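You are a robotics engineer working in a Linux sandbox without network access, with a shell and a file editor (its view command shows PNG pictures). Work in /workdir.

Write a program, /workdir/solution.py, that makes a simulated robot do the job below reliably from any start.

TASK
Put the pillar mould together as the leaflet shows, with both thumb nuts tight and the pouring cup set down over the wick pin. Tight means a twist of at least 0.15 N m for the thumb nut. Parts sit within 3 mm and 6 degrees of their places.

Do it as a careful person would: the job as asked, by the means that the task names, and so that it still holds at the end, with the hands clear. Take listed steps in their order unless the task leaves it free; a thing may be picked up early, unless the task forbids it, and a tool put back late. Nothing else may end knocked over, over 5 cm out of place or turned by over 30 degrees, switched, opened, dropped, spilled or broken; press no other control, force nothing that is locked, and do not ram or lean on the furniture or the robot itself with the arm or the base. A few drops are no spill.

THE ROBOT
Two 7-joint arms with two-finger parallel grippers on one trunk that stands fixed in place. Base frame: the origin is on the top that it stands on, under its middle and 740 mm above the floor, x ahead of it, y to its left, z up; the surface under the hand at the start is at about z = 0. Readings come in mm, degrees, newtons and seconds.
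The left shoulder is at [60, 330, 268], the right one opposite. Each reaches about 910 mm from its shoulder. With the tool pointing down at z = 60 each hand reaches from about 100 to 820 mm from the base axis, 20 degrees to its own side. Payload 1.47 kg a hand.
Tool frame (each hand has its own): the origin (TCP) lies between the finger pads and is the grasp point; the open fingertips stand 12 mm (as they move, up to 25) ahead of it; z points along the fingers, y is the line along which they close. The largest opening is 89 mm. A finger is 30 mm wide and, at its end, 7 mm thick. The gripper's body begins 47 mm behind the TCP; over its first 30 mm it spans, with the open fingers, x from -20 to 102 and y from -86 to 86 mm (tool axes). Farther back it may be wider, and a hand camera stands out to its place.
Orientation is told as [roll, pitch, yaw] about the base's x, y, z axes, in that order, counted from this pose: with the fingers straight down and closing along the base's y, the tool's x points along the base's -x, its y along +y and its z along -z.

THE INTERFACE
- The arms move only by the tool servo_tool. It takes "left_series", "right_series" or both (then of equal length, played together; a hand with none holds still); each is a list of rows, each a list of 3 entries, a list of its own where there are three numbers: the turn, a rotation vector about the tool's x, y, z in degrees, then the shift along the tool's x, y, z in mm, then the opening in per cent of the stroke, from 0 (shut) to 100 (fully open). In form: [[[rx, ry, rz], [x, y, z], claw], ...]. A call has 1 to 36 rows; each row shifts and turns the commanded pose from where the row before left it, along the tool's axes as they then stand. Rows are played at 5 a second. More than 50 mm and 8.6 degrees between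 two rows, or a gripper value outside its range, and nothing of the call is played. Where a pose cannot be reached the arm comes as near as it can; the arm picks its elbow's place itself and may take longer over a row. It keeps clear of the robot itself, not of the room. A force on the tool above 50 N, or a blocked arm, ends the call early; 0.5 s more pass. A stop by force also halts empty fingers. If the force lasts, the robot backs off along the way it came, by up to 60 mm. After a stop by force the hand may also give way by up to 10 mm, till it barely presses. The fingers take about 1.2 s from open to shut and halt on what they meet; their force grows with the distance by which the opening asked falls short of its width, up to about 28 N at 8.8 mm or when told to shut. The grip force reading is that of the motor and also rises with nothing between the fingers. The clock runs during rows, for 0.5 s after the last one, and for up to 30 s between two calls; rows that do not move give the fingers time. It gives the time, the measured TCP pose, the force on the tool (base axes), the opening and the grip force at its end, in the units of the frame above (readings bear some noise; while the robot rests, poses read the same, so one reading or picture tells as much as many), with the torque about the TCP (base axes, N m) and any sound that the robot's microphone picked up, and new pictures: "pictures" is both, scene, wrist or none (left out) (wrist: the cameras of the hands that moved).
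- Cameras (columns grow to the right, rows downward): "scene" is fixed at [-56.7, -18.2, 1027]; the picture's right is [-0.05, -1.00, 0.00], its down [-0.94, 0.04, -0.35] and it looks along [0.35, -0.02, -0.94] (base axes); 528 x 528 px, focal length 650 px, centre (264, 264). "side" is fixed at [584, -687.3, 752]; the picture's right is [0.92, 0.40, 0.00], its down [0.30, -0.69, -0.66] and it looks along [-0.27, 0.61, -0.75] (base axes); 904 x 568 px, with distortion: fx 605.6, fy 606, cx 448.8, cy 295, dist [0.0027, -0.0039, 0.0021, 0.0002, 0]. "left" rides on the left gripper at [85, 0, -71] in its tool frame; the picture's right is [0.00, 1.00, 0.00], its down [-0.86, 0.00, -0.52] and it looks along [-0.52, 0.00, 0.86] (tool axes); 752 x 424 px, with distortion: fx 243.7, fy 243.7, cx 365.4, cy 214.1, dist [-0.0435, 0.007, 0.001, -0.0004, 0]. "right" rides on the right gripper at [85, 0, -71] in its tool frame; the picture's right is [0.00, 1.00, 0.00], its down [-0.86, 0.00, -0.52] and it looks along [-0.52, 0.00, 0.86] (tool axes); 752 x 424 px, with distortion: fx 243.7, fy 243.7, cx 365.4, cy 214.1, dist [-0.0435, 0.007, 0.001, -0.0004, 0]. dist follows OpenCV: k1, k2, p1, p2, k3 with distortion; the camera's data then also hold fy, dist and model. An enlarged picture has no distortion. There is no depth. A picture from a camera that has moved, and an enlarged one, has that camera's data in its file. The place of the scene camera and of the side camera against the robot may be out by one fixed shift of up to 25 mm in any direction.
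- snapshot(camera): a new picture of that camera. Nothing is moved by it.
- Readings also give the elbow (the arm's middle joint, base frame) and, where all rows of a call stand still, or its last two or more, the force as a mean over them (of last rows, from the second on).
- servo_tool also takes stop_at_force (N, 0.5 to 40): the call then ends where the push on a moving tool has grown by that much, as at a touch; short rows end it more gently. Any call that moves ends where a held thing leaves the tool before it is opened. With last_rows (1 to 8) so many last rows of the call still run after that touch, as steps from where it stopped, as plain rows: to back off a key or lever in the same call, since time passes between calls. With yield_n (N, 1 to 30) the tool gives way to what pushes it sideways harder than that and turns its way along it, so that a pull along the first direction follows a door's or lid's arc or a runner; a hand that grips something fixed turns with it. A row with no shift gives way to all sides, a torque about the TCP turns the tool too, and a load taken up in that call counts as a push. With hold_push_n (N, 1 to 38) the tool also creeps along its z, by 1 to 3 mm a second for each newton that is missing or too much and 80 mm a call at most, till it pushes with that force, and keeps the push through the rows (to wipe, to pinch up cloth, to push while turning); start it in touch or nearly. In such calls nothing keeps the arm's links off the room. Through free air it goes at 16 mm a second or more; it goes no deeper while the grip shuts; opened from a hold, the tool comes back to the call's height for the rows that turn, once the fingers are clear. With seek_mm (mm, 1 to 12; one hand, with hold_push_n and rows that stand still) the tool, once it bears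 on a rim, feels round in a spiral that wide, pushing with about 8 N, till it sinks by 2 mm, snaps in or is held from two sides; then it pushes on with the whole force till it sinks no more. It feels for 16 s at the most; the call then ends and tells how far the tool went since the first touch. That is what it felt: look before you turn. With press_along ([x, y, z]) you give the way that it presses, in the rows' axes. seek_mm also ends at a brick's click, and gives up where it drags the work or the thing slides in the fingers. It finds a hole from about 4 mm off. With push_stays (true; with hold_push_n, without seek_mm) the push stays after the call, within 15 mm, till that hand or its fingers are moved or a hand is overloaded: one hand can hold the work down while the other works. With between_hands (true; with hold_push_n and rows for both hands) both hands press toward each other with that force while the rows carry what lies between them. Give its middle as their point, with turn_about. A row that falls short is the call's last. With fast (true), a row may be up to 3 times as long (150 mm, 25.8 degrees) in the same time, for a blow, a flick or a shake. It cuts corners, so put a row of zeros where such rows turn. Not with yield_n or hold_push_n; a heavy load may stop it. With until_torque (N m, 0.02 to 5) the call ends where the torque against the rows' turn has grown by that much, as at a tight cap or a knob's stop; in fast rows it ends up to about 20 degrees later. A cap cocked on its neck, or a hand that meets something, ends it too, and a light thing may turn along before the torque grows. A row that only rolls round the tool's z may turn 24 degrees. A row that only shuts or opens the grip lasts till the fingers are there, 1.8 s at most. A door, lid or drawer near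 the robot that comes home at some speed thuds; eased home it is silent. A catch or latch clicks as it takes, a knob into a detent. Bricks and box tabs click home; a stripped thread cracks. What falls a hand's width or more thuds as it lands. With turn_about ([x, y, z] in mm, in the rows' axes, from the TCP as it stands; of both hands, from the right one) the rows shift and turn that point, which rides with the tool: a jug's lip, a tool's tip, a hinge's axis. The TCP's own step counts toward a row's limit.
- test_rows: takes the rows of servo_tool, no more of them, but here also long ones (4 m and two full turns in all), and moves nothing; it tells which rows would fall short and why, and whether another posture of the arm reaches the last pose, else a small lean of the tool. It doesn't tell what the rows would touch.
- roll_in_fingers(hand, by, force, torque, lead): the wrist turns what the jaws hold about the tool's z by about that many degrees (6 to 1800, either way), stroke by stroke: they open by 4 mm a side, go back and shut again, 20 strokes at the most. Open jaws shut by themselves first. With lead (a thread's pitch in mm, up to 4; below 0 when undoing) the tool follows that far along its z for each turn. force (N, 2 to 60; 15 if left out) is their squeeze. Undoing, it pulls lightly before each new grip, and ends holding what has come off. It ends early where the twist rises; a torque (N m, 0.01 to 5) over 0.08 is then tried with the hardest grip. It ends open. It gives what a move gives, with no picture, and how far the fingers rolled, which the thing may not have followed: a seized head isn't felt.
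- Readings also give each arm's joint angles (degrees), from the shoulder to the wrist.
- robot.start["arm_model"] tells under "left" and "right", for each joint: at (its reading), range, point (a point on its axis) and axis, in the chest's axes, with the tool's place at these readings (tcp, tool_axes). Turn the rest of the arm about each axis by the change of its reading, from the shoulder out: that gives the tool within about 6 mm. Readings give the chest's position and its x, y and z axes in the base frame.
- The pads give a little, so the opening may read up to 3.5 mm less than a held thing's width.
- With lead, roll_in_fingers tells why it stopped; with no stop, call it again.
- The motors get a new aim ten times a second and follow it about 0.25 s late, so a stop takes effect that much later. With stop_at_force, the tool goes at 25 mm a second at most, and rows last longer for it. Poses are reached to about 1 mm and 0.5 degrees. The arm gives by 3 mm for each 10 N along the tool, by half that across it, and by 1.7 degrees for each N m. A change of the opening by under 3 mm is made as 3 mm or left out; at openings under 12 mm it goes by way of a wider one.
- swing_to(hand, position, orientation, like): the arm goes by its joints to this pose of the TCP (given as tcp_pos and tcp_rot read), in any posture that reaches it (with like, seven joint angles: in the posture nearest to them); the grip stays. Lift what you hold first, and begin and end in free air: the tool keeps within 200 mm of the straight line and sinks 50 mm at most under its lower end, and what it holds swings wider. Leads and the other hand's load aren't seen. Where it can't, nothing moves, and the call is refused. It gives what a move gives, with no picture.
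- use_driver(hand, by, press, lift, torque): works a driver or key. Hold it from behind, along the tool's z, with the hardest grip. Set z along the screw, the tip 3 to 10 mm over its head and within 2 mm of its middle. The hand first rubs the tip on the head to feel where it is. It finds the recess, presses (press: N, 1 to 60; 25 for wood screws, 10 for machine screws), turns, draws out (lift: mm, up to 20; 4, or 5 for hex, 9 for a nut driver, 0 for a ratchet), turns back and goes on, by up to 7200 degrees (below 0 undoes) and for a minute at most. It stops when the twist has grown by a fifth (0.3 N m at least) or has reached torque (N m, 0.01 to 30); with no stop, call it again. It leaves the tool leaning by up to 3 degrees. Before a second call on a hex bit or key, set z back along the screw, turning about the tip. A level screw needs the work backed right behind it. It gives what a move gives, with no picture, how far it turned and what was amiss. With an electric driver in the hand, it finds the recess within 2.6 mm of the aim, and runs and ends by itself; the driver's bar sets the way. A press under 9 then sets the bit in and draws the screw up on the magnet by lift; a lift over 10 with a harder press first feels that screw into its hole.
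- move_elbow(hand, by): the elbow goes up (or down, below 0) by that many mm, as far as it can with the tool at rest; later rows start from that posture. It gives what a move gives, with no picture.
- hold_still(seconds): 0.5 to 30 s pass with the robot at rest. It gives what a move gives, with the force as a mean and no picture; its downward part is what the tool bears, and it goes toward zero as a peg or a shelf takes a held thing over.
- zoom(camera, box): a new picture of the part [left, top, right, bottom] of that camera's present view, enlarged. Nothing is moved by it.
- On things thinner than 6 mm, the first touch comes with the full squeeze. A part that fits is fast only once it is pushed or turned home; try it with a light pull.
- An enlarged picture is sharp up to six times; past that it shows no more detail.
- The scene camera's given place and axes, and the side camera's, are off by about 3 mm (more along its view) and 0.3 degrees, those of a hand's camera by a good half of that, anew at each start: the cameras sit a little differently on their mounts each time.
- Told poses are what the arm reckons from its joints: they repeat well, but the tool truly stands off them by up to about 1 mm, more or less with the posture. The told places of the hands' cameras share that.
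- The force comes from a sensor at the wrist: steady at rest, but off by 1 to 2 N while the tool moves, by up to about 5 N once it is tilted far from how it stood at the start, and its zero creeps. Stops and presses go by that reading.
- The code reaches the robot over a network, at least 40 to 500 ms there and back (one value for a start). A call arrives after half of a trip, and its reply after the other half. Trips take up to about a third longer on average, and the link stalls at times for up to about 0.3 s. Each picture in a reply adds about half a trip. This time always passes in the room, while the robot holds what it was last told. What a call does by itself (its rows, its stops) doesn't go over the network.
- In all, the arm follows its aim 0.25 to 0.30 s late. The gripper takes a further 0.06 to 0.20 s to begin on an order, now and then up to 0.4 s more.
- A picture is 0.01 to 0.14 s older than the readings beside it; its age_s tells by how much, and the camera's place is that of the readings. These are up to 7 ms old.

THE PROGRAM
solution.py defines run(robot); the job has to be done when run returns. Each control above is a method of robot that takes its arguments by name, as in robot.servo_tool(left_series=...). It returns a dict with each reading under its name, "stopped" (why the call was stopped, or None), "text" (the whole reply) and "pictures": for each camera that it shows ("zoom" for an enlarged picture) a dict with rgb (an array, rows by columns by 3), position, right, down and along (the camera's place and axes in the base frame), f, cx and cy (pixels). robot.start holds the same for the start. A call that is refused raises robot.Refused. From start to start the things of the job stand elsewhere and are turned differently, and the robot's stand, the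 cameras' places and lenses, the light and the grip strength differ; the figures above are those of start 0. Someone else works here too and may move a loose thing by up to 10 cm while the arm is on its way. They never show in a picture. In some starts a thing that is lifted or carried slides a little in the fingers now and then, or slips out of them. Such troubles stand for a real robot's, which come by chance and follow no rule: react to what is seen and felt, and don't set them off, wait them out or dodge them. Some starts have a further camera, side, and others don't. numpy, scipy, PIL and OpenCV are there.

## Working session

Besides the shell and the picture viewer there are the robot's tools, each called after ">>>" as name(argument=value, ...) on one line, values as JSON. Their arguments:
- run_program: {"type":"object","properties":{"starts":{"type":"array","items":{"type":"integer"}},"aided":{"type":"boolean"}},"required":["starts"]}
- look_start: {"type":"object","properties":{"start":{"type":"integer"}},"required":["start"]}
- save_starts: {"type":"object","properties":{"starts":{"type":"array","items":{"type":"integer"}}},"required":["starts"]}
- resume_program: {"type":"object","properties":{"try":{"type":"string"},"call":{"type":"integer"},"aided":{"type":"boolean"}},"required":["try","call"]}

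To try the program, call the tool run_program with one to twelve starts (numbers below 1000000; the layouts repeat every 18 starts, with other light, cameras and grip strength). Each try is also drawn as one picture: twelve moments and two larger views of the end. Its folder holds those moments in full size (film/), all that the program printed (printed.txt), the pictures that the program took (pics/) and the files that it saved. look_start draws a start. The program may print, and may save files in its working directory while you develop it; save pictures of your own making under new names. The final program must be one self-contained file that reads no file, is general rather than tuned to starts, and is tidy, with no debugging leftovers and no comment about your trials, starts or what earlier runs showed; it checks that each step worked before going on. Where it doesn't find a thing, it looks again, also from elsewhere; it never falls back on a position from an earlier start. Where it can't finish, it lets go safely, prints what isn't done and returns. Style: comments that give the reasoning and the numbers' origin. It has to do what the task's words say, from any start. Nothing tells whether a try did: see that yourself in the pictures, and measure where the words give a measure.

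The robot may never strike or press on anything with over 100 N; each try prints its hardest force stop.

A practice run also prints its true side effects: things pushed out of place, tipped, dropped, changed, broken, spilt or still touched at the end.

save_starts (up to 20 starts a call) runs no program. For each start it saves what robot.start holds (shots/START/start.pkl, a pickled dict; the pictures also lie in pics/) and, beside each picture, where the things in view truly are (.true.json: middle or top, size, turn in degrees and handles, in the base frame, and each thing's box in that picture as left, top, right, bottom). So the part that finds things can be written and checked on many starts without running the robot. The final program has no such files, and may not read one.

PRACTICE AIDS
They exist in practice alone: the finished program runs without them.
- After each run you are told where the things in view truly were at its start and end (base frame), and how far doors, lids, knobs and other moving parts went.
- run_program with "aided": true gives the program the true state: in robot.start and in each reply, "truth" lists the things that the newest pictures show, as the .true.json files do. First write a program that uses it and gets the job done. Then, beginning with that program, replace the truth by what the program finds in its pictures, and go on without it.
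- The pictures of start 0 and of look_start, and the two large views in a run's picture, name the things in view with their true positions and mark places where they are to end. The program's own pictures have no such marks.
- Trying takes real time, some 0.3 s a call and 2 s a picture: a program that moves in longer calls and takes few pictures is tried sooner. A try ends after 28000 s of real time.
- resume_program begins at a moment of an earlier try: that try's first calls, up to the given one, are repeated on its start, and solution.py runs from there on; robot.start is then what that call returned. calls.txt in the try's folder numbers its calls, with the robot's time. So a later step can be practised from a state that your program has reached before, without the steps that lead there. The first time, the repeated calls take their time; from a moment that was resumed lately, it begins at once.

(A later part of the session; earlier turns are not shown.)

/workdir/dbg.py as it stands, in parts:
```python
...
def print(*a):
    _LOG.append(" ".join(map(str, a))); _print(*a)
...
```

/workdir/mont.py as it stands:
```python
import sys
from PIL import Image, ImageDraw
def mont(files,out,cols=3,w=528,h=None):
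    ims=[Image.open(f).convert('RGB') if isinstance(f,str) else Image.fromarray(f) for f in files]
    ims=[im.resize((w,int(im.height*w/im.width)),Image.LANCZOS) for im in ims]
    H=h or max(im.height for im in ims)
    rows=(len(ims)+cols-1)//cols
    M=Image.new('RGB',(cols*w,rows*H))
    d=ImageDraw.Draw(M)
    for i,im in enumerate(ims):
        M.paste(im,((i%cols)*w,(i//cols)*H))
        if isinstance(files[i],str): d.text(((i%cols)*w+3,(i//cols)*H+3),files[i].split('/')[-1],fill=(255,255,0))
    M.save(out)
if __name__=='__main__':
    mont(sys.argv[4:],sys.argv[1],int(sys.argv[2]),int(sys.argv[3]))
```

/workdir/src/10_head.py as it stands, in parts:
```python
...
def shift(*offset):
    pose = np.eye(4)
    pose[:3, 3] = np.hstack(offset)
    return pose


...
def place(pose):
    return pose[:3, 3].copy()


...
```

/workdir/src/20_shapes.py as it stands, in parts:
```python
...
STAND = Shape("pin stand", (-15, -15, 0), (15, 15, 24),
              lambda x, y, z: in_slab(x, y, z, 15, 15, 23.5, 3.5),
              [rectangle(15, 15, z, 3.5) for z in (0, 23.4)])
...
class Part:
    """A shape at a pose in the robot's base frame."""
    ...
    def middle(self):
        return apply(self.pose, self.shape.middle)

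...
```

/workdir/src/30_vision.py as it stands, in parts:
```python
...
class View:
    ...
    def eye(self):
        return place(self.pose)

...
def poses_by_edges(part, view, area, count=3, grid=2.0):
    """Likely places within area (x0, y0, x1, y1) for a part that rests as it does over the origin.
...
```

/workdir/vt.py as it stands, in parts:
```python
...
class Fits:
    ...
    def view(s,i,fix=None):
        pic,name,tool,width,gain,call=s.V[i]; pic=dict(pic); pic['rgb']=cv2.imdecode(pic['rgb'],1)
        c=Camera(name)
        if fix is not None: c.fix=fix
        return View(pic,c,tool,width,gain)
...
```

```bash
cd /workdir && grep -n "Setback" runs/013_start4/log.txt | cut -c1-100 | head -9; ./L 13_4 | awk '/inspect<fit_part wick pin/{f=1} f' | grep -vE "home_in|test_rows every|by_colour" | head -75 | cut -c1-165
```

```text
135:Setback: the right arm cannot swing there: it found no way there; nothing moved.
183:Setback: the right arm cannot swing there: it found no way there; nothing moved.
230:Setback: the right arm cannot swing there: it found no way there; nothing moved.
281:Setback: the right arm cannot swing there: it found no way there; nothing moved.
328:Setback: the right arm cannot swing there: it found no way there; nothing moved.
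376:Setback: the right arm cannot swing there: it found no way there; nothing moved.
459:Setback: the mould half is not where it was.
681:Setback: the second thumb nut has not come down tight on the plate.
700:Setback: the thumb nut is not where it was.
   fit21 inspect<fit_part wick pin (363.69,81.14,74.48) yaw -120.16 tilt 1.31 share 0.52 moved (1.8,0.2,0.0) (-0.7,-1.1,-0.0)
   fit22 inspect<fit_part wick pin (364.40,80.59,74.60) yaw -120.15 tilt 1.35 share 0.79 moved (-0.2,0.1,0.1) (-0.4,1.3,0.0)
   fit23 confirm<pick mould half (238.93,-8.12,49.75) yaw 100.08 tilt 0.11 share 0.94 moved (-0.3,-0.9,0.3) (0.1,0.0,-0.2)
   fit24 confirm<pick mould half (239.45,-11.09,49.78) yaw -79.91 tilt 179.86 share 0.47 moved (0.5,-3.0,0.0) (0.1,0.0,0.0)
   fit25 confirm<pick mould half (239.62,-7.49,41.87) yaw -79.58 tilt 176.93 share 0.53 moved (0.7,0.6,-7.9) (-3.2,-0.2,0.3)
#89 t144 feel<pick L (233.0,-9.3,126.0) (0.0,0.0,9.9) F(0.4,0.1,0.5) Tz0.0 w67.5 stop=4
   fit26 confirm<pick mould half (238.89,-8.18,49.17) yaw 100.08 tilt 0.06 share 0.95 moved (-0.0,-0.1,-0.6) (0.0,0.0,-0.0)
   fit27 confirm<pick mould half (238.92,-7.99,48.98) yaw -80.00 tilt 179.90 share 0.50 moved (0.0,0.2,-0.2) (0.0,0.1,-0.1)
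   fit28 confirm<pick mould half (239.26,-9.65,49.09) yaw -80.35 tilt 177.80 share 0.46 moved (0.4,-1.5,-0.1) (-2.2,-0.4,-0.4)
#92 t147 move<pick L (233.1,-9.3,125.0) (0.0,0.0,9.9) F(0.4,0.4,0.2) Tz-0.01 w67.5
#93 t149 feel<pick L (233.1,-8.9,89.4) (0.0,0.0,9.9) F(-0.1,0.5,0.5) Tz0.0 w67.5 stop=4
#94 t152 set_opening<pick L (233.4,-9.1,90.4) (0.0,0.0,9.9) F(-0.6,1.5,3.2) Tz-0.01 w46.0
#95 t154 feel<pick L (233.1,-9.1,119.6) (0.0,0.0,9.9) F(0.3,0.0,-0.3) Tz-0.01 w46.0 stop=15
#96 t155 move<rise L (232.3,-8.6,248.0) (0.1,0.0,9.9) F(-0.1,0.3,-0.5) Tz0.0 w46.0
   fit29 sight_load<insert mould half (377.39,80.39,207.73) yaw -90.27 tilt 0.08 share 0.97 moved (-0.0,0.0,0.0) (-0.1,0.0,0.2)
   fit30 sight_base<insert mould base (363.15,80.34,69.50) yaw -90.20 tilt 0.04 share 0.95 moved (0.0,0.2,-0.0) (0.0,-0.0,-0.0)
#102 t162 move<lower L (382.9,80.4,249.0) (0.2,-0.1,179.9) F(0.0,0.3,-0.3) Tz-0.01 w46.0
#103 t168 feel<lower L (382.8,81.2,123.9) (-0.3,-0.2,179.9) F(-0.3,0.2,-0.3) Tz0.0 w46.0 stop=4
   fit31 sight_load<insert mould half (377.31,80.74,83.17) yaw -90.40 tilt 0.50 share 0.98 moved (0.1,0.0,-0.1) (0.0,-0.3,0.1)
   fit32 sight_base<insert mould base (363.16,80.05,69.50) yaw -90.20 tilt 0.04 share 0.92 moved (0.0,-0.3,-0.0) (0.0,-0.0,0.0)
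#111 t177 feel<insert L (380.3,79.5,108.4) (-0.4,0.1,179.9) F(-0.4,0.7,0.8) Tz0.0 w46.0 stop=8 TOUCH
#112 t178 set_opening<release L (380.3,79.5,108.4) (-0.4,0.1,179.9) F(0.2,0.2,0.3) Tz-0.02 w59.2
#113 t180 move<rise L (379.1,80.3,192.4) (-0.3,0.2,179.9) F(0.1,0.2,0.2) Tz-0.01 w59.2
   fit33 inspect<fit_part mould half (374.79,80.40,66.99) yaw -90.35 tilt 0.11 share 0.99 moved (0.4,0.4,-0.0) (0.1,0.0,-0.2)
   fit34 confirm<pick mould half (158.90,262.52,12.69) yaw 55.48 tilt 89.94 share 0.99 moved (0.1,-0.4,1.9) (0.2,-0.0,0.1)
   fit35 confirm<pick mould half (159.88,264.29,12.58) yaw -122.22 tilt 89.86 share 0.37 moved (1.0,1.8,-0.1) (-0.4,0.1,2.3)
   fit36 confirm<pick mould half (160.76,262.28,13.83) yaw -122.12 tilt 89.85 share 0.38 moved (1.9,-0.2,1.1) (-1.5,0.7,2.4)
#122 t200 feel<pick R (180.1,248.4,63.4) (-0.1,-15.2,145.4) F(0.4,-0.4,-0.3) Tz0.01 w74.0 stop=4
   fit37 confirm<pick mould half (159.49,261.48,13.38) yaw 55.42 tilt 90.02 share 0.70 moved (0.6,-1.0,0.7) (0.1,-0.1,-0.1)
   fit38 confirm<pick mould half (159.49,261.48,13.39) yaw 55.43 tilt 90.02 share 0.70 moved (0.6,-1.0,0.7) (-0.1,-0.0,-0.1)
   fit39 confirm<pick mould half (162.05,260.27,15.40) yaw -122.89 tilt 89.86 share 0.36 moved (2.6,-1.2,2.0) (-0.4,0.1,1.7)
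   fit40 confirm<pick mould half (162.22,260.10,14.74) yaw -123.26 tilt 88.04 share 0.35 moved (2.7,-1.4,1.4) (-2.0,-1.0,1.3)
#125 t204 move<pick R (181.3,247.2,63.7) (-0.1,-15.2,145.4) F(0.6,-0.4,-0.3) Tz0.0 w74.0
#126 t206 feel<pick R (180.8,247.4,30.2) (-0.1,-15.2,145.4) F(0.6,-0.3,-0.3) Tz0.01 w74.0 stop=4
#127 t208 set_opening<pick R (181.3,247.4,31.4) (-0.1,-15.3,145.4) F(0.8,-0.2,0.0) Tz0.01 w51.5
#128 t210 feel<pick R (180.7,247.0,60.6) (-0.2,-15.2,145.4) F(0.4,-0.3,-1.2) Tz-0.01 w51.5 stop=15
#129 t212 move<rise R (180.0,248.4,196.9) (0.0,-14.9,145.4) F(0.3,-0.5,-1.1) Tz-0.02 w51.5
   fit41 sight_load<stage mould half (481.10,-264.73,176.56) yaw 90.26 tilt 90.20 share 0.99 moved (-0.0,0.0,2.3) (-0.2,-0.0,-0.3)
#134 t218 move<set_down R (508.7,-264.5,196.3) (-0.1,-15.2,179.7) F(0.4,-0.1,-0.6) Tz0.0 w51.5
#135 t226 feel<set_down R (507.9,-264.4,40.3) (-0.1,-15.2,179.5) F(-0.2,-0.5,0.3) Tz-0.02 w51.5 stop=3 TOUCH
#136 t228 set_opening<release R (507.9,-264.4,40.2) (-0.1,-15.2,179.5) F(0.4,-0.3,0.0) Tz0.0 w73.5
#137 t229 move<rise R (508.0,-264.5,196.2) (-0.1,-15.1,179.5) F(0.3,-0.3,-0.2) Tz0.0 w73.5
   fit42 confirm<pick mould half (481.03,-263.95,20.49) yaw 89.69 tilt 89.76 share 0.99 moved (-1.0,1.4,0.5) (-0.1,0.2,-0.3)
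   fit43 confirm<pick mould half (481.00,-266.97,20.50) yaw -90.34 tilt 90.27 share 0.55 moved (-0.0,-3.0,0.0) (-0.0,0.3,-0.0)
   fit44 confirm<pick mould half (481.00,-266.97,20.54) yaw -90.36 tilt 90.49 share 0.55 moved (-0.0,-3.0,0.0) (-0.1,0.2,-0.0)
#143 t239 set_opening<pick R (485.2,-263.3,196.0) (0.3,44.7,-180.0) F(-0.8,0.5,1.0) Tz-0.04 w73.5
#144 t245 feel<pick R (486.1,-264.3,72.3) (0.3,44.8,-180.0) F(-0.9,0.3,0.8) Tz-0.03 w73.5 stop=4
   fit45 confirm<pick mould half (481.01,-264.27,19.64) yaw 89.59 tilt 89.48 share 0.80 moved (-0.0,-0.3,-0.9) (-0.3,0.5,-0.1)
   fit46 confirm<pick mould half (481.01,-264.42,19.46) yaw 89.57 tilt 89.23 share 0.75 moved (-0.0,-0.5,-1.0) (-0.8,0.5,-0.1)
   fit47 confirm<pick mould half (481.01,-264.71,20.34) yaw -90.29 tilt 90.13 share 0.52 moved (0.0,-0.4,0.7) (-0.0,0.1,0.1)
   fit48 confirm<pick mould half (481.04,-265.88,20.38) yaw -90.18 tilt 90.46 share 0.54 moved (0.0,-1.6,0.7) (-7.2,-0.0,0.2)
#147 t248 move<pick R (486.0,-264.3,72.1) (0.3,44.8,-180.0) F(-0.8,0.4,0.9) Tz-0.03 w73.5
#148 t250 feel<pick R (486.0,-264.5,35.6) (0.3,44.7,179.9) F(-0.9,0.4,0.9) Tz-0.04 w73.5 stop=4
#149 t253 set_opening<pick R (485.8,-264.6,36.1) (0.4,44.8,180.0) F(-1.3,0.5,1.2) Tz-0.03 w51.5
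#150 t255 feel<pick R (486.0,-264.8,66.3) (0.3,44.7,179.9) F(-0.9,0.6,0.1) Tz-0.05 w51.5 stop=15
#151 t256 move<rise R (486.4,-264.6,197.3) (0.4,44.5,179.7) F(-1.0,0.4,0.3) Tz-0.03 w51.5
Setback: the right arm cannot swing there: it found no way there; nothing moved.
#155 t262 move<set_down R (486.1,-264.0,195.9) (0.3,44.9,179.6) F(-0.8,0.6,0.3) Tz-0.05 w51.5
#156 t269 feel<set_down R (487.9,-264.8,36.1) (0.4,44.9,-180.0) F(-1.3,0.3,1.7) Tz-0.02 w51.5 stop=3 TOUCH
#157 t271 set_opening<release R (487.9,-264.8,36.1) (0.4,44.9,-180.0) F(-0.8,0.6,0.9) Tz-0.04 w73.5
#158 t273 move<rise R (487.9,-264.6,197.2) (0.2,45.0,179.9) F(-0.6,1.1,0.9) Tz-0.1 w73.5
   fit57 find_grey<survey top plate (403.38,-139.25,21.78) yaw 90.02 tilt 0.17 share 0.88 moved (1.4,-1.3,4.8) (0.0,-0.2,0.0)
   fit58 confirm<pick mould half (483.13,-264.27,20.56) yaw 89.72 tilt 90.03 share 0.99 moved (-0.2,-0.3,-0.4) (-0.1,-0.0,-0.0)
   fit59 confirm<pick mould half (483.16,-261.30,20.48) yaw -90.21 tilt 90.00 share 0.45 moved (0.0,3.0,-0.1) (-0.0,0.0,0.1)
   fit60 confirm<pick mould half (483.02,-261.89,20.57) yaw -89.96 tilt 89.40 share 0.57 moved (-0.1,2.4,0.0) (8.5,-0.6,0.3)
#179 t310 feel<pick R (494.9,-264.7,72.9) (0.2,-30.0,-0.5) F(-0.7,0.4,0.6) Tz-0.03 w73.5 stop=4
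   fit61 confirm<pick mould half (483.10,-264.53,19.95) yaw 89.72 tilt 90.18 share 0.97 moved (-0.0,-0.3,-0.6) (-0.1,-0.2,-0.0)
   fit62 confirm<pick mould half (483.11,-261.57,19.90) yaw -89.96 tilt 89.90 share 0.40 moved (0.0,3.0,-0.0) (0.1,-0.1,0.3)
   fit63 confirm<pick mould half (483.11,-261.57,19.90) yaw -89.94 tilt 89.87 share 0.41 moved (0.0,3.0,-0.0) (0.3,0.1,0.3)
#182 t315 move<rise R (494.9,-264.8,197.6) (0.0,-29.9,-0.2) F(-0.9,0.5,0.5) Tz-0.04 w73.5
   fit64 confirm<pick mould half (483.15,-264.17,20.65) yaw 89.72 tilt 90.05 share 0.97 moved (0.0,0.4,0.7) (-0.0,-0.0,-0.0)
   fit65 confirm<pick mould half (483.17,-261.20,20.56) yaw -90.27 tilt 90.01 share 0.47 moved (0.0,3.0,-0.1) (-0.0,0.0,0.0)
   fit66 confirm<pick mould half (482.55,-262.39,18.58) yaw -88.86 tilt 85.26 share 0.65 moved (-0.6,1.8,-2.1) (8.6,-4.7,1.1)
#189 t329 feel<pick R (487.6,-265.1,71.3) (-0.2,45.1,179.5) F(-1.0,0.4,0.9) Tz-0.04 w73.5 stop=4
   fit67 confirm<pick mould half (483.24,-264.25,20.31) yaw 89.75 tilt 90.17 share 0.78 moved (0.1,-0.1,-0.3) (-0.1,-0.2,0.0)
```

```bash
cd /workdir && sed -n '376,470p' runs/013_start4/log.txt | grep -vE "home_in|test_rows every|by_colour|tilt (179|180)|share 0\.[345]" | tail -48 | cut -c1-175; echo ......; sed -n '655,700p' runs/013_start4/log.txt | grep -vE "home_in|test_rows every" | cut -c1-215
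```

```text
Setback: the right arm cannot swing there: it found no way there; nothing moved.
#378 t676 swing<swing_over R (484.3,-263.6,196.4) (-0.3,45.0,179.9) F(-1.0,0.8,0.0) Tz-0.08 w51.5 q[29, -13, 1, 155, 83, -21, -60]
#380 t677 move<set_down R (484.3,-263.7,196.4) (-0.3,45.0,179.8) F(-0.9,1.0,0.0) Tz-0.09 w51.5
#381 t685 feel<set_down R (482.9,-263.4,35.8) (-0.2,45.1,179.9) F(-1.6,1.1,1.5) Tz-0.1 w51.5 stop=3 TOUCH
#382 t686 set_opening<release R (482.9,-263.4,35.8) (-0.3,45.1,179.8) F(-0.8,1.0,0.8) Tz-0.09 w73.5
#383 t688 move<rise R (483.0,-263.2,196.1) (-0.4,45.1,179.8) F(-0.9,0.8,0.6) Tz-0.08 w73.5
#385 t694 swing<swing_over R (399.9,-219.2,329.8) (0.1,0.1,-179.8) F(-0.5,1.1,-0.3) Tz0.01 w73.5 q[17, -24, 1, 123, 0, 80, 18]
#386 t696 swing<swing_over L (400.6,220.7,330.6) (0.1,-0.1,179.9) F(-0.1,0.6,0.3) Tz0.0 w59.2 q[17, -24, 1, 123, 0, 80, 17]
   fit168 find_grey<survey top plate (403.17,-139.11,21.47) yaw 90.03 tilt 0.21 share 0.91 moved (1.2,-1.2,4.5) (0.1,-0.2,0.0)
#397 t711 swing<swing_over L (439.8,399.3,400.4) (0.1,-0.1,179.9) F(-0.3,1.0,0.3) Tz0.0 w59.2 q[-10, -16, 0, 105, 0, 91, -10]
#398 t712 swing<swing_over R (478.7,-262.5,194.2) (0.2,-0.3,-179.9) F(-0.3,0.6,-0.3) Tz0.01 w73.5 q[13, -6, -4, 130, -1, 57, 10]
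   fit169 confirm<pick mould half (478.57,-262.76,20.48) yaw -90.29 tilt 90.00 share 0.73 moved (0.2,-0.7,-0.7) (0.0,-0.0,-0.0)
   fit170 confirm<pick mould half (479.97,-262.76,20.97) yaw -90.29 tilt 79.99 share 0.66 moved (1.6,-0.7,-0.2) (0.0,10.1,-0.0)
#401 t716 swing<swing_over R (448.0,-262.5,196.6) (0.2,30.0,179.7) F(-0.9,0.8,0.3) Tz-0.05 w73.5 q[9, -29, 1, 162, -16, 19, 24]
#403 t718 set_opening<pick R (447.9,-262.4,196.4) (0.1,29.9,179.7) F(-0.7,0.8,0.4) Tz-0.05 w67.5
#404 t723 feel<pick R (448.1,-262.0,72.3) (0.1,30.0,179.7) F(-0.8,0.9,0.5) Tz-0.05 w67.5 stop=4
   fit173 confirm<pick mould half (478.54,-262.92,20.43) yaw -90.18 tilt 89.98 share 0.76 moved (-0.0,-0.2,-0.1) (-0.1,0.0,0.1)
   fit174 confirm<pick mould half (478.54,-262.95,20.42) yaw -90.16 tilt 89.97 share 0.77 moved (-0.0,-0.2,-0.1) (-0.3,0.0,0.1)
#407 t726 move<pick R (447.9,-262.1,72.2) (0.1,29.9,179.7) F(-0.8,0.9,0.4) Tz-0.06 w67.5
#408 t729 feel<pick R (448.2,-262.3,36.6) (0.2,30.0,179.7) F(-0.9,0.8,0.4) Tz-0.04 w67.5 stop=4
#409 t731 set_opening<pick R (448.0,-262.7,37.1) (0.1,29.9,179.6) F(-2.3,0.6,5.6) Tz-0.04 w46.5
#410 t733 feel<pick R (448.2,-262.4,66.2) (0.1,30.0,179.7) F(-0.8,1.0,-0.3) Tz-0.06 w46.0 stop=15
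#411 t735 move<rise R (447.5,-262.4,196.4) (0.1,29.9,179.6) F(-1.0,0.9,-0.3) Tz-0.05 w46.0
#412 t737 swing<swing_over R (400.3,-220.4,330.6) (-0.1,-0.1,-179.8) F(0.0,0.4,-0.9) Tz0.0 w46.0 q[18, -24, 0, 123, 0, 80, 18]
#413 t740 swing<swing_over R (482.5,-248.7,239.1) (0.0,-59.8,-90.1) F(-0.2,1.2,-0.5) Tz0.03 w46.0 q[36, 16, 0, 108, -45, 98, -43]
   fit177 sight_load<stage mould half (482.12,-265.76,207.92) yaw -0.28 tilt 0.47 share 0.73 moved (0.3,-0.0,0.3) (0.0,-0.9,-0.1)
   fit178 sight_load<stage mould half (482.12,-265.76,207.92) yaw -0.28 tilt 0.48 share 0.74 moved (0.3,-0.0,0.3) (0.0,-0.9,-0.1)
   fit183 sight_load<stage mould half (482.12,-265.77,207.93) yaw -0.28 tilt 0.27 share 0.71 moved (0.2,-0.0,0.3) (0.0,-10.7,-0.1)
   fit188 sight_load<stage mould half (482.13,-265.77,207.90) yaw -0.28 tilt 0.78 share 0.73 moved (0.4,-0.0,0.2) (0.0,8.8,-0.1)
   fit196 sight_load<stage mould half (482.13,-251.86,192.39) yaw -0.28 tilt 25.12 share 0.29 moved (0.1,-0.1,-3.1) (0.0,2.7,-0.0)
   fit197 sight_load<stage mould half (482.20,-252.59,184.58) yaw -0.31 tilt 25.01 share 0.24 moved (0.3,-0.1,-1.8) (0.0,2.6,0.0)
   fit199 sight_load<stage mould half (482.17,-271.59,206.43) yaw -0.28 tilt 24.17 share 0.16 moved (1.1,0.0,-3.2) (0.0,-2.6,-0.0)
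   fit200 sight_load<stage mould half (482.19,-269.05,204.55) yaw -0.32 tilt 17.21 share 0.26 moved (-4.2,-0.0,-5.0) (-0.0,4.3,0.1)
#417 t743 move<set_down R (482.3,-248.9,238.8) (-0.1,-59.2,-90.1) F(0.2,1.1,-0.5) Tz-0.02 w46.0
#418 t751 feel<set_down R (482.2,-249.2,80.1) (-0.2,-59.3,-90.0) F(-0.4,1.0,0.9) Tz-0.03 w46.0 stop=3 TOUCH
#419 t752 set_opening<release R (482.2,-249.2,80.1) (-0.1,-59.3,-90.1) F(0.3,0.8,0.3) Tz-0.02 w68.5
#420 t754 move<rise R (481.6,-249.4,224.1) (0.1,-59.1,-90.1) F(0.0,1.0,0.3) Tz0.0 w68.5
#421 t757 swing<swing_over R (482.4,-264.8,195.0) (-0.1,-0.2,160.1) F(-0.3,0.5,-0.2) Tz0.0 w68.5 q[9, -6, -1, 129, 0, 57, 29]
   fit203 confirm<pick mould half (482.64,-264.74,49.52) yaw -0.17 tilt 0.10 share 0.67 moved (0.6,0.6,0.5) (0.1,0.0,-0.2)
   fit204 confirm<pick mould half (482.65,-264.74,49.55) yaw -0.17 tilt 0.11 share 0.67 moved (0.6,0.6,0.6) (0.1,0.0,-0.2)
#424 t761 swing<swing_over R (483.4,-258.6,192.1) (0.0,-0.2,89.8) F(-0.2,0.6,-0.1) Tz0.0 w68.5 q[6, -5, 3, 129, 1, 56, 99]
#426 t762 set_opening<pick R (483.4,-258.7,192.1) (0.0,-0.2,89.9) F(-0.2,0.5,-0.1) Tz0.0 w68.5
#427 t766 feel<pick R (482.9,-258.8,125.7) (0.0,-0.2,89.9) F(0.0,0.6,0.0) Tz0.0 w68.5 stop=4
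Setback: the mould half is not where it was.
#430 t769 move<rise R (482.0,-258.4,192.6) (0.0,-0.2,89.9) F(-0.1,0.6,-0.1) Tz-0.01 w68.5
#432 t774 swing<swing_over R (400.2,-220.0,329.9) (0.0,0.1,179.7) F(-0.3,0.2,-0.1) Tz-0.01 w68.5 q[18, -24, 0, 123, 0, 80, 18]
#433 t776 swing<swing_over L (400.8,220.5,330.6) (0.1,-0.1,179.9) F(0.0,0.2,0.0) Tz0.0 w59.2 q[17, -24, 1, 123, 0, 80, 17]
......
   fit272 sight_load<insert thumb nut (362.93,135.32,146.37) yaw 119.90 tilt 3.67 share 0.94 moved (-0.9,0.0,0.3) (0.1,3.7,-0.0)
   fit273 sight_base<insert mould base (362.73,80.00,69.50) yaw -90.26 tilt 0.05 share 0.97 moved (-0.1,0.2,0.0) (0.0,-0.0,-0.0)
#650 t1239 feel<insert L (362.8,136.8,147.2) (0.1,-3.7,-90.2) F(-0.5,0.7,0.9) Tz0.0 w26.0 stop=10 TOUCH
#651 t1241 set_opening<release L (362.6,135.5,147.0) (0.1,-3.7,-90.1) F(-0.5,0.6,0.2) Tz-0.01 w34.8
#652 t1242 move<rise L (362.3,135.2,192.8) (0.1,-3.7,-90.2) F(-0.1,0.5,0.2) Tz-0.02 w34.8
   fit274 inspect<fit_part thumb nut (362.99,136.01,128.37) yaw 119.74 tilt 0.73 share 0.89 moved (0.0,0.1,-0.2) (-0.6,0.5,-0.0)
#655 t1248 swing<swing_over L (363.1,136.1,192.9) (0.2,0.1,119.9) F(-0.1,0.4,0.3) Tz-0.02 w34.8 q[34, -19, -1, 142, 0, 57, -27]
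#657 t1250 set_opening<tighten L (363.1,136.0,192.9) (0.2,0.1,119.5) F(-0.1,0.3,0.4) Tz-0.02 w37.5
   fit275 sight_base<tighten mould base (362.76,79.97,69.50) yaw -90.19 tilt 0.05 share 0.96 moved (0.0,-0.0,0.0) (0.0,-0.0,0.1)
#660 t1252 move<tighten L (363.1,136.0,192.9) (0.2,0.1,119.5) F(-0.2,0.3,0.5) Tz-0.02 w37.5
#661 t1255 feel<tighten L (363.3,135.8,149.5) (0.3,0.0,119.5) F(-0.5,0.1,0.5) Tz-0.01 w37.5 stop=6
#662 t1321 roll<tighten L (361.2,136.2,147.8) (0.9,0.2,-51.0) F(-0.5,0.5,0.1) Tz-0.02 w38.5 by=1800 torq=0.25 lead=1.0 ['fingers rolled: 1070.0', 'strokes: 7']
#663 t1322 feel<tighten L (362.8,136.8,147.6) (0.2,0.0,-51.0) F(-1.1,0.5,0.2) Tz-0.02 w38.5 stop=6
#664 t1384 roll<tighten L (359.9,137.1,145.7) (0.4,0.6,-51.2) F(-0.6,0.9,-0.1) Tz-0.02 w38.5 by=1800 torq=0.25 lead=1.0 ['fingers rolled: 900.0', 'strokes: 6']
#665 t1385 feel<tighten L (363.1,136.4,145.6) (0.1,0.0,-51.2) F(-0.9,0.5,0.1) Tz-0.01 w38.5 stop=6
#666 t1420 roll<tighten L (359.8,136.9,145.0) (-0.3,0.3,149.9) F(-1.4,0.2,0.4) Tz-0.02 w38.5 by=1800 torq=0.25 lead=1.0 STOP the twist at the wrist rose to the torque asked for ['fingers rolled: 208.0', 'strokes: 4'
#667 t1422 move<rise L (359.5,136.8,193.5) (-0.3,0.5,149.9) F(-0.7,0.7,0.0) Tz-0.02 w38.5
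   fit276 inspect<tighten thumb nut (361.18,136.74,123.60) yaw -90.21 tilt 1.39 share 0.88 moved (-1.7,0.8,1.6) (-1.1,-0.9,-0.0)
#670 t1426 swing<swing_over L (363.2,136.2,195.0) (0.1,0.1,80.1) F(-1.1,0.3,0.1) Tz-0.02 w38.5 q[33, -19, 0, 142, 0, 57, -67]
   fit277 inspect<tighten thumb nut (360.12,137.38,121.86) yaw -90.19 tilt 0.18 share 0.89 moved (-2.8,1.5,-0.2) (-0.0,0.2,-0.0)
   fit278 inspect<tighten thumb nut (360.12,137.38,121.86) yaw -90.19 tilt 0.24 share 0.90 moved (-2.8,1.4,-0.2) (-0.1,0.3,0.0)
Setback: the second thumb nut has not come down tight on the plate.
#674 t1432 swing<swing_over R (400.8,-220.5,329.8) (0.0,0.0,179.9) F(0.3,0.3,-0.3) Tz0.0 w38.8 q[17, -24, 1, 123, 0, 80, 18]
#675 t1435 swing<swing_over L (400.0,220.5,330.9) (0.2,0.3,180.0) F(-0.8,0.8,0.1) Tz-0.02 w38.5 q[15, -24, 2, 123, 1, 80, 17]
   fit279 by_colour [399.86 367.07] thumb nut (385.58,364.72,19.85) yaw -80.91 tilt 106.39 score 0.49
   fit280 by_colour [399.86 367.07] pouring cup (402.06,361.59,25.02) yaw -0.00 tilt 0.10 score 0.96
   fit281 by_colour [315.11 113.93] thumb nut (308.40,115.14,21.45) yaw 30.00 tilt 90.00 score 0.31
   fit282 by_colour [315.11 113.93] pouring cup (319.25,111.82,29.34) yaw -58.70 tilt 59.48 score 0.45
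   fit283 by_colour [314.08 272.21] thumb nut (323.54,274.76,21.37) yaw -69.49 tilt 90.00 score 0.47
   fit284 by_colour [314.08 272.21] pouring cup (324.51,244.68,32.04) yaw -72.06 tilt 91.13 score 0.47
#683 t1445 swing<swing_over R (430.5,-260.2,300.1) (0.1,0.0,89.8) F(0.3,0.2,0.0) Tz0.01 w38.8 q[8, -20, 2, 125, 1, 75, 100]
#684 t1448 swing<swing_over L (430.2,259.7,300.5) (-0.2,-0.2,-90.0) F(-0.9,0.6,0.6) Tz-0.02 w38.5 q[8, -20, 2, 125, 1, 75, 100]
   fit285 by_colour [331.44 338.54] thumb nut (342.35,335.95,25.28) yaw -88.03 tilt 86.60 score 0.57
   fit286 by_colour [331.44 338.54] pouring cup (337.49,310.75,23.02) yaw 0.69 tilt 14.45 score 0.39
#690 t1458 swing<swing_over R (440.1,-399.3,399.9) (-0.1,0.0,-180.0) F(0.3,0.4,-0.1) Tz0.01 w38.8 q[-9, -16, -1, 105, 0, 91, -10]
#691 t1462 swing<swing_over L (342.5,336.1,195.5) (0.3,0.1,120.3) F(-0.9,0.8,0.3) Tz-0.01 w38.5 q[0, -36, -1, 154, -1, 62, -60]
   fit287 confirm<pick thumb nut (342.35,335.95,25.28) yaw -88.03 tilt 90.00 share 0.00 moved (0.0,0.0,0.0) (0.0,0.0,-0.0)
   fit288 confirm<pick thumb nut (342.35,335.95,25.28) yaw -88.03 tilt 86.60 share 0.00 moved (0.0,0.0,0.0) (0.0,0.0,-0.0)
   fit289 confirm<pick thumb nut (342.35,335.95,25.28) yaw 91.97 tilt 90.00 share 0.00 moved (0.0,0.0,0.0) (-0.0,0.0,0.0)
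   fit290 confirm<pick thumb nut (342.35,335.95,25.28) yaw 91.97 tilt 90.00 share 0.00 moved (0.0,0.0,0.0) (-0.0,0.0,-0.0)
Setback: the thumb nut is not where it was.
```

```bash
cd /workdir && cat > t8.py <<'EOF'
from vt import *
for r in ('13_1','13_4','11_1','11_4'):
    F=Fits(r)
    base=[f for f in F.S.values() if f['shape']=='mould base'][2]['out']
    true=place(base@shift(-150,50,0))
    n=0
    for i,V in enumerate(F.V):
        if V[2] is not None and 'dist' in V[0] and np.any(V[0]['dist']) and V[0]['f']<300:
            v=F.view(i); n+=1
            if n>6: break
            x,y=base[:2,3]
            t=time.time()
            res=poses_by_edges(Part(STAND,shift(0,0,9)),v,(150,y-400,x+180,y+400),count=4)
            print(r,i,V[1],v.eye.round(),[(round(float(s),2),round(math.dist(g.middle[:2],true[:2]))) for s,g in res],round(time.time()-t,1))
EOF
python3 t8.py
```

```text
13_1 2 right [ 485. -220.  401.] [(0.81, 2), (0.59, 286), (0.57, 372), (0.48, 279)] 0.5
13_1 3 left [486. 221. 400.] [(0.83, 4), (0.59, 261), (0.58, 358), (0.57, 175)] 0.5
13_1 11 right [ 486. -220.  401.] [(0.83, 1), (0.56, 370), (0.52, 181), (0.51, 286)] 0.5
13_1 12 left [486. 221. 400.] [(0.81, 4), (0.61, 174), (0.59, 358), (0.57, 262)] 0.5
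13_1 58 right [ 486. -221.  401.] [(0.9, 2), (0.69, 114)] 0.5
13_1 59 left [486. 221. 400.] [(0.94, 4), (0.7, 218), (0.59, 176)] 0.5
13_4 2 right [ 485. -219.  401.] [(0.78, 2), (0.59, 372), (0.56, 76), (0.56, 288)] 0.5
13_4 3 left [485. 218. 401.] [(0.84, 2), (0.59, 362), (0.55, 59), (0.55, 130)] 0.5
13_4 11 right [ 484. -220.  401.] [(0.81, 2), (0.58, 372), (0.57, 427)] 0.5
13_4 12 left [485. 218. 400.] [(0.83, 2), (0.6, 362), (0.56, 59), (0.53, 130)] 0.5
13_4 41 right [ 485. -220.  401.] [(0.91, 2), (0.57, 372), (0.56, 73), (0.53, 427)] 0.5
13_4 42 left [485. 218. 400.] [(0.94, 2), (0.58, 362), (0.56, 60), (0.51, 132)] 0.5
11_1 2 right [ 485. -221.  400.] [(0.82, 2), (0.6, 286), (0.57, 372)] 0.5
11_1 3 left [486. 221. 400.] [(0.82, 4), (0.58, 174), (0.58, 358), (0.56, 261)] 0.5
11_1 11 right [ 485. -221.  400.] [(0.79, 1), (0.57, 370), (0.55, 181), (0.5, 286)] 0.5
11_1 12 left [486. 221. 400.] [(0.8, 4), (0.62, 174), (0.59, 358), (0.55, 262)] 0.5
11_1 37 right [ 486. -220.  400.] [(0.91, 1), (0.58, 370), (0.54, 286), (0.51, 180)] 0.5
11_1 38 left [486. 222. 401.] [(0.93, 4), (0.59, 174), (0.57, 261), (0.56, 358)] 0.5
11_4 2 right [ 485. -219.  401.] [(0.79, 2), (0.59, 372), (0.56, 76), (0.56, 288)] 0.5
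11_4 3 left [485. 218. 401.] [(0.84, 2), (0.59, 362), (0.56, 297), (0.56, 59)] 0.5
11_4 11 right [ 485. -220.  401.] [(0.81, 2), (0.58, 73), (0.57, 370), (0.57, 425)] 0.5
11_4 12 left [485. 218. 400.] [(0.84, 2), (0.6, 362), (0.58, 59), (0.51, 130)] 0.5
11_4 35 right [ 485. -221.  401.] [(0.9, 2), (0.6, 427), (0.59, 73), (0.57, 372)] 0.5
11_4 36 left [485. 217. 400.] [(0.94, 2), (0.6, 362), (0.56, 59), (0.56, 405)] 0.5
```

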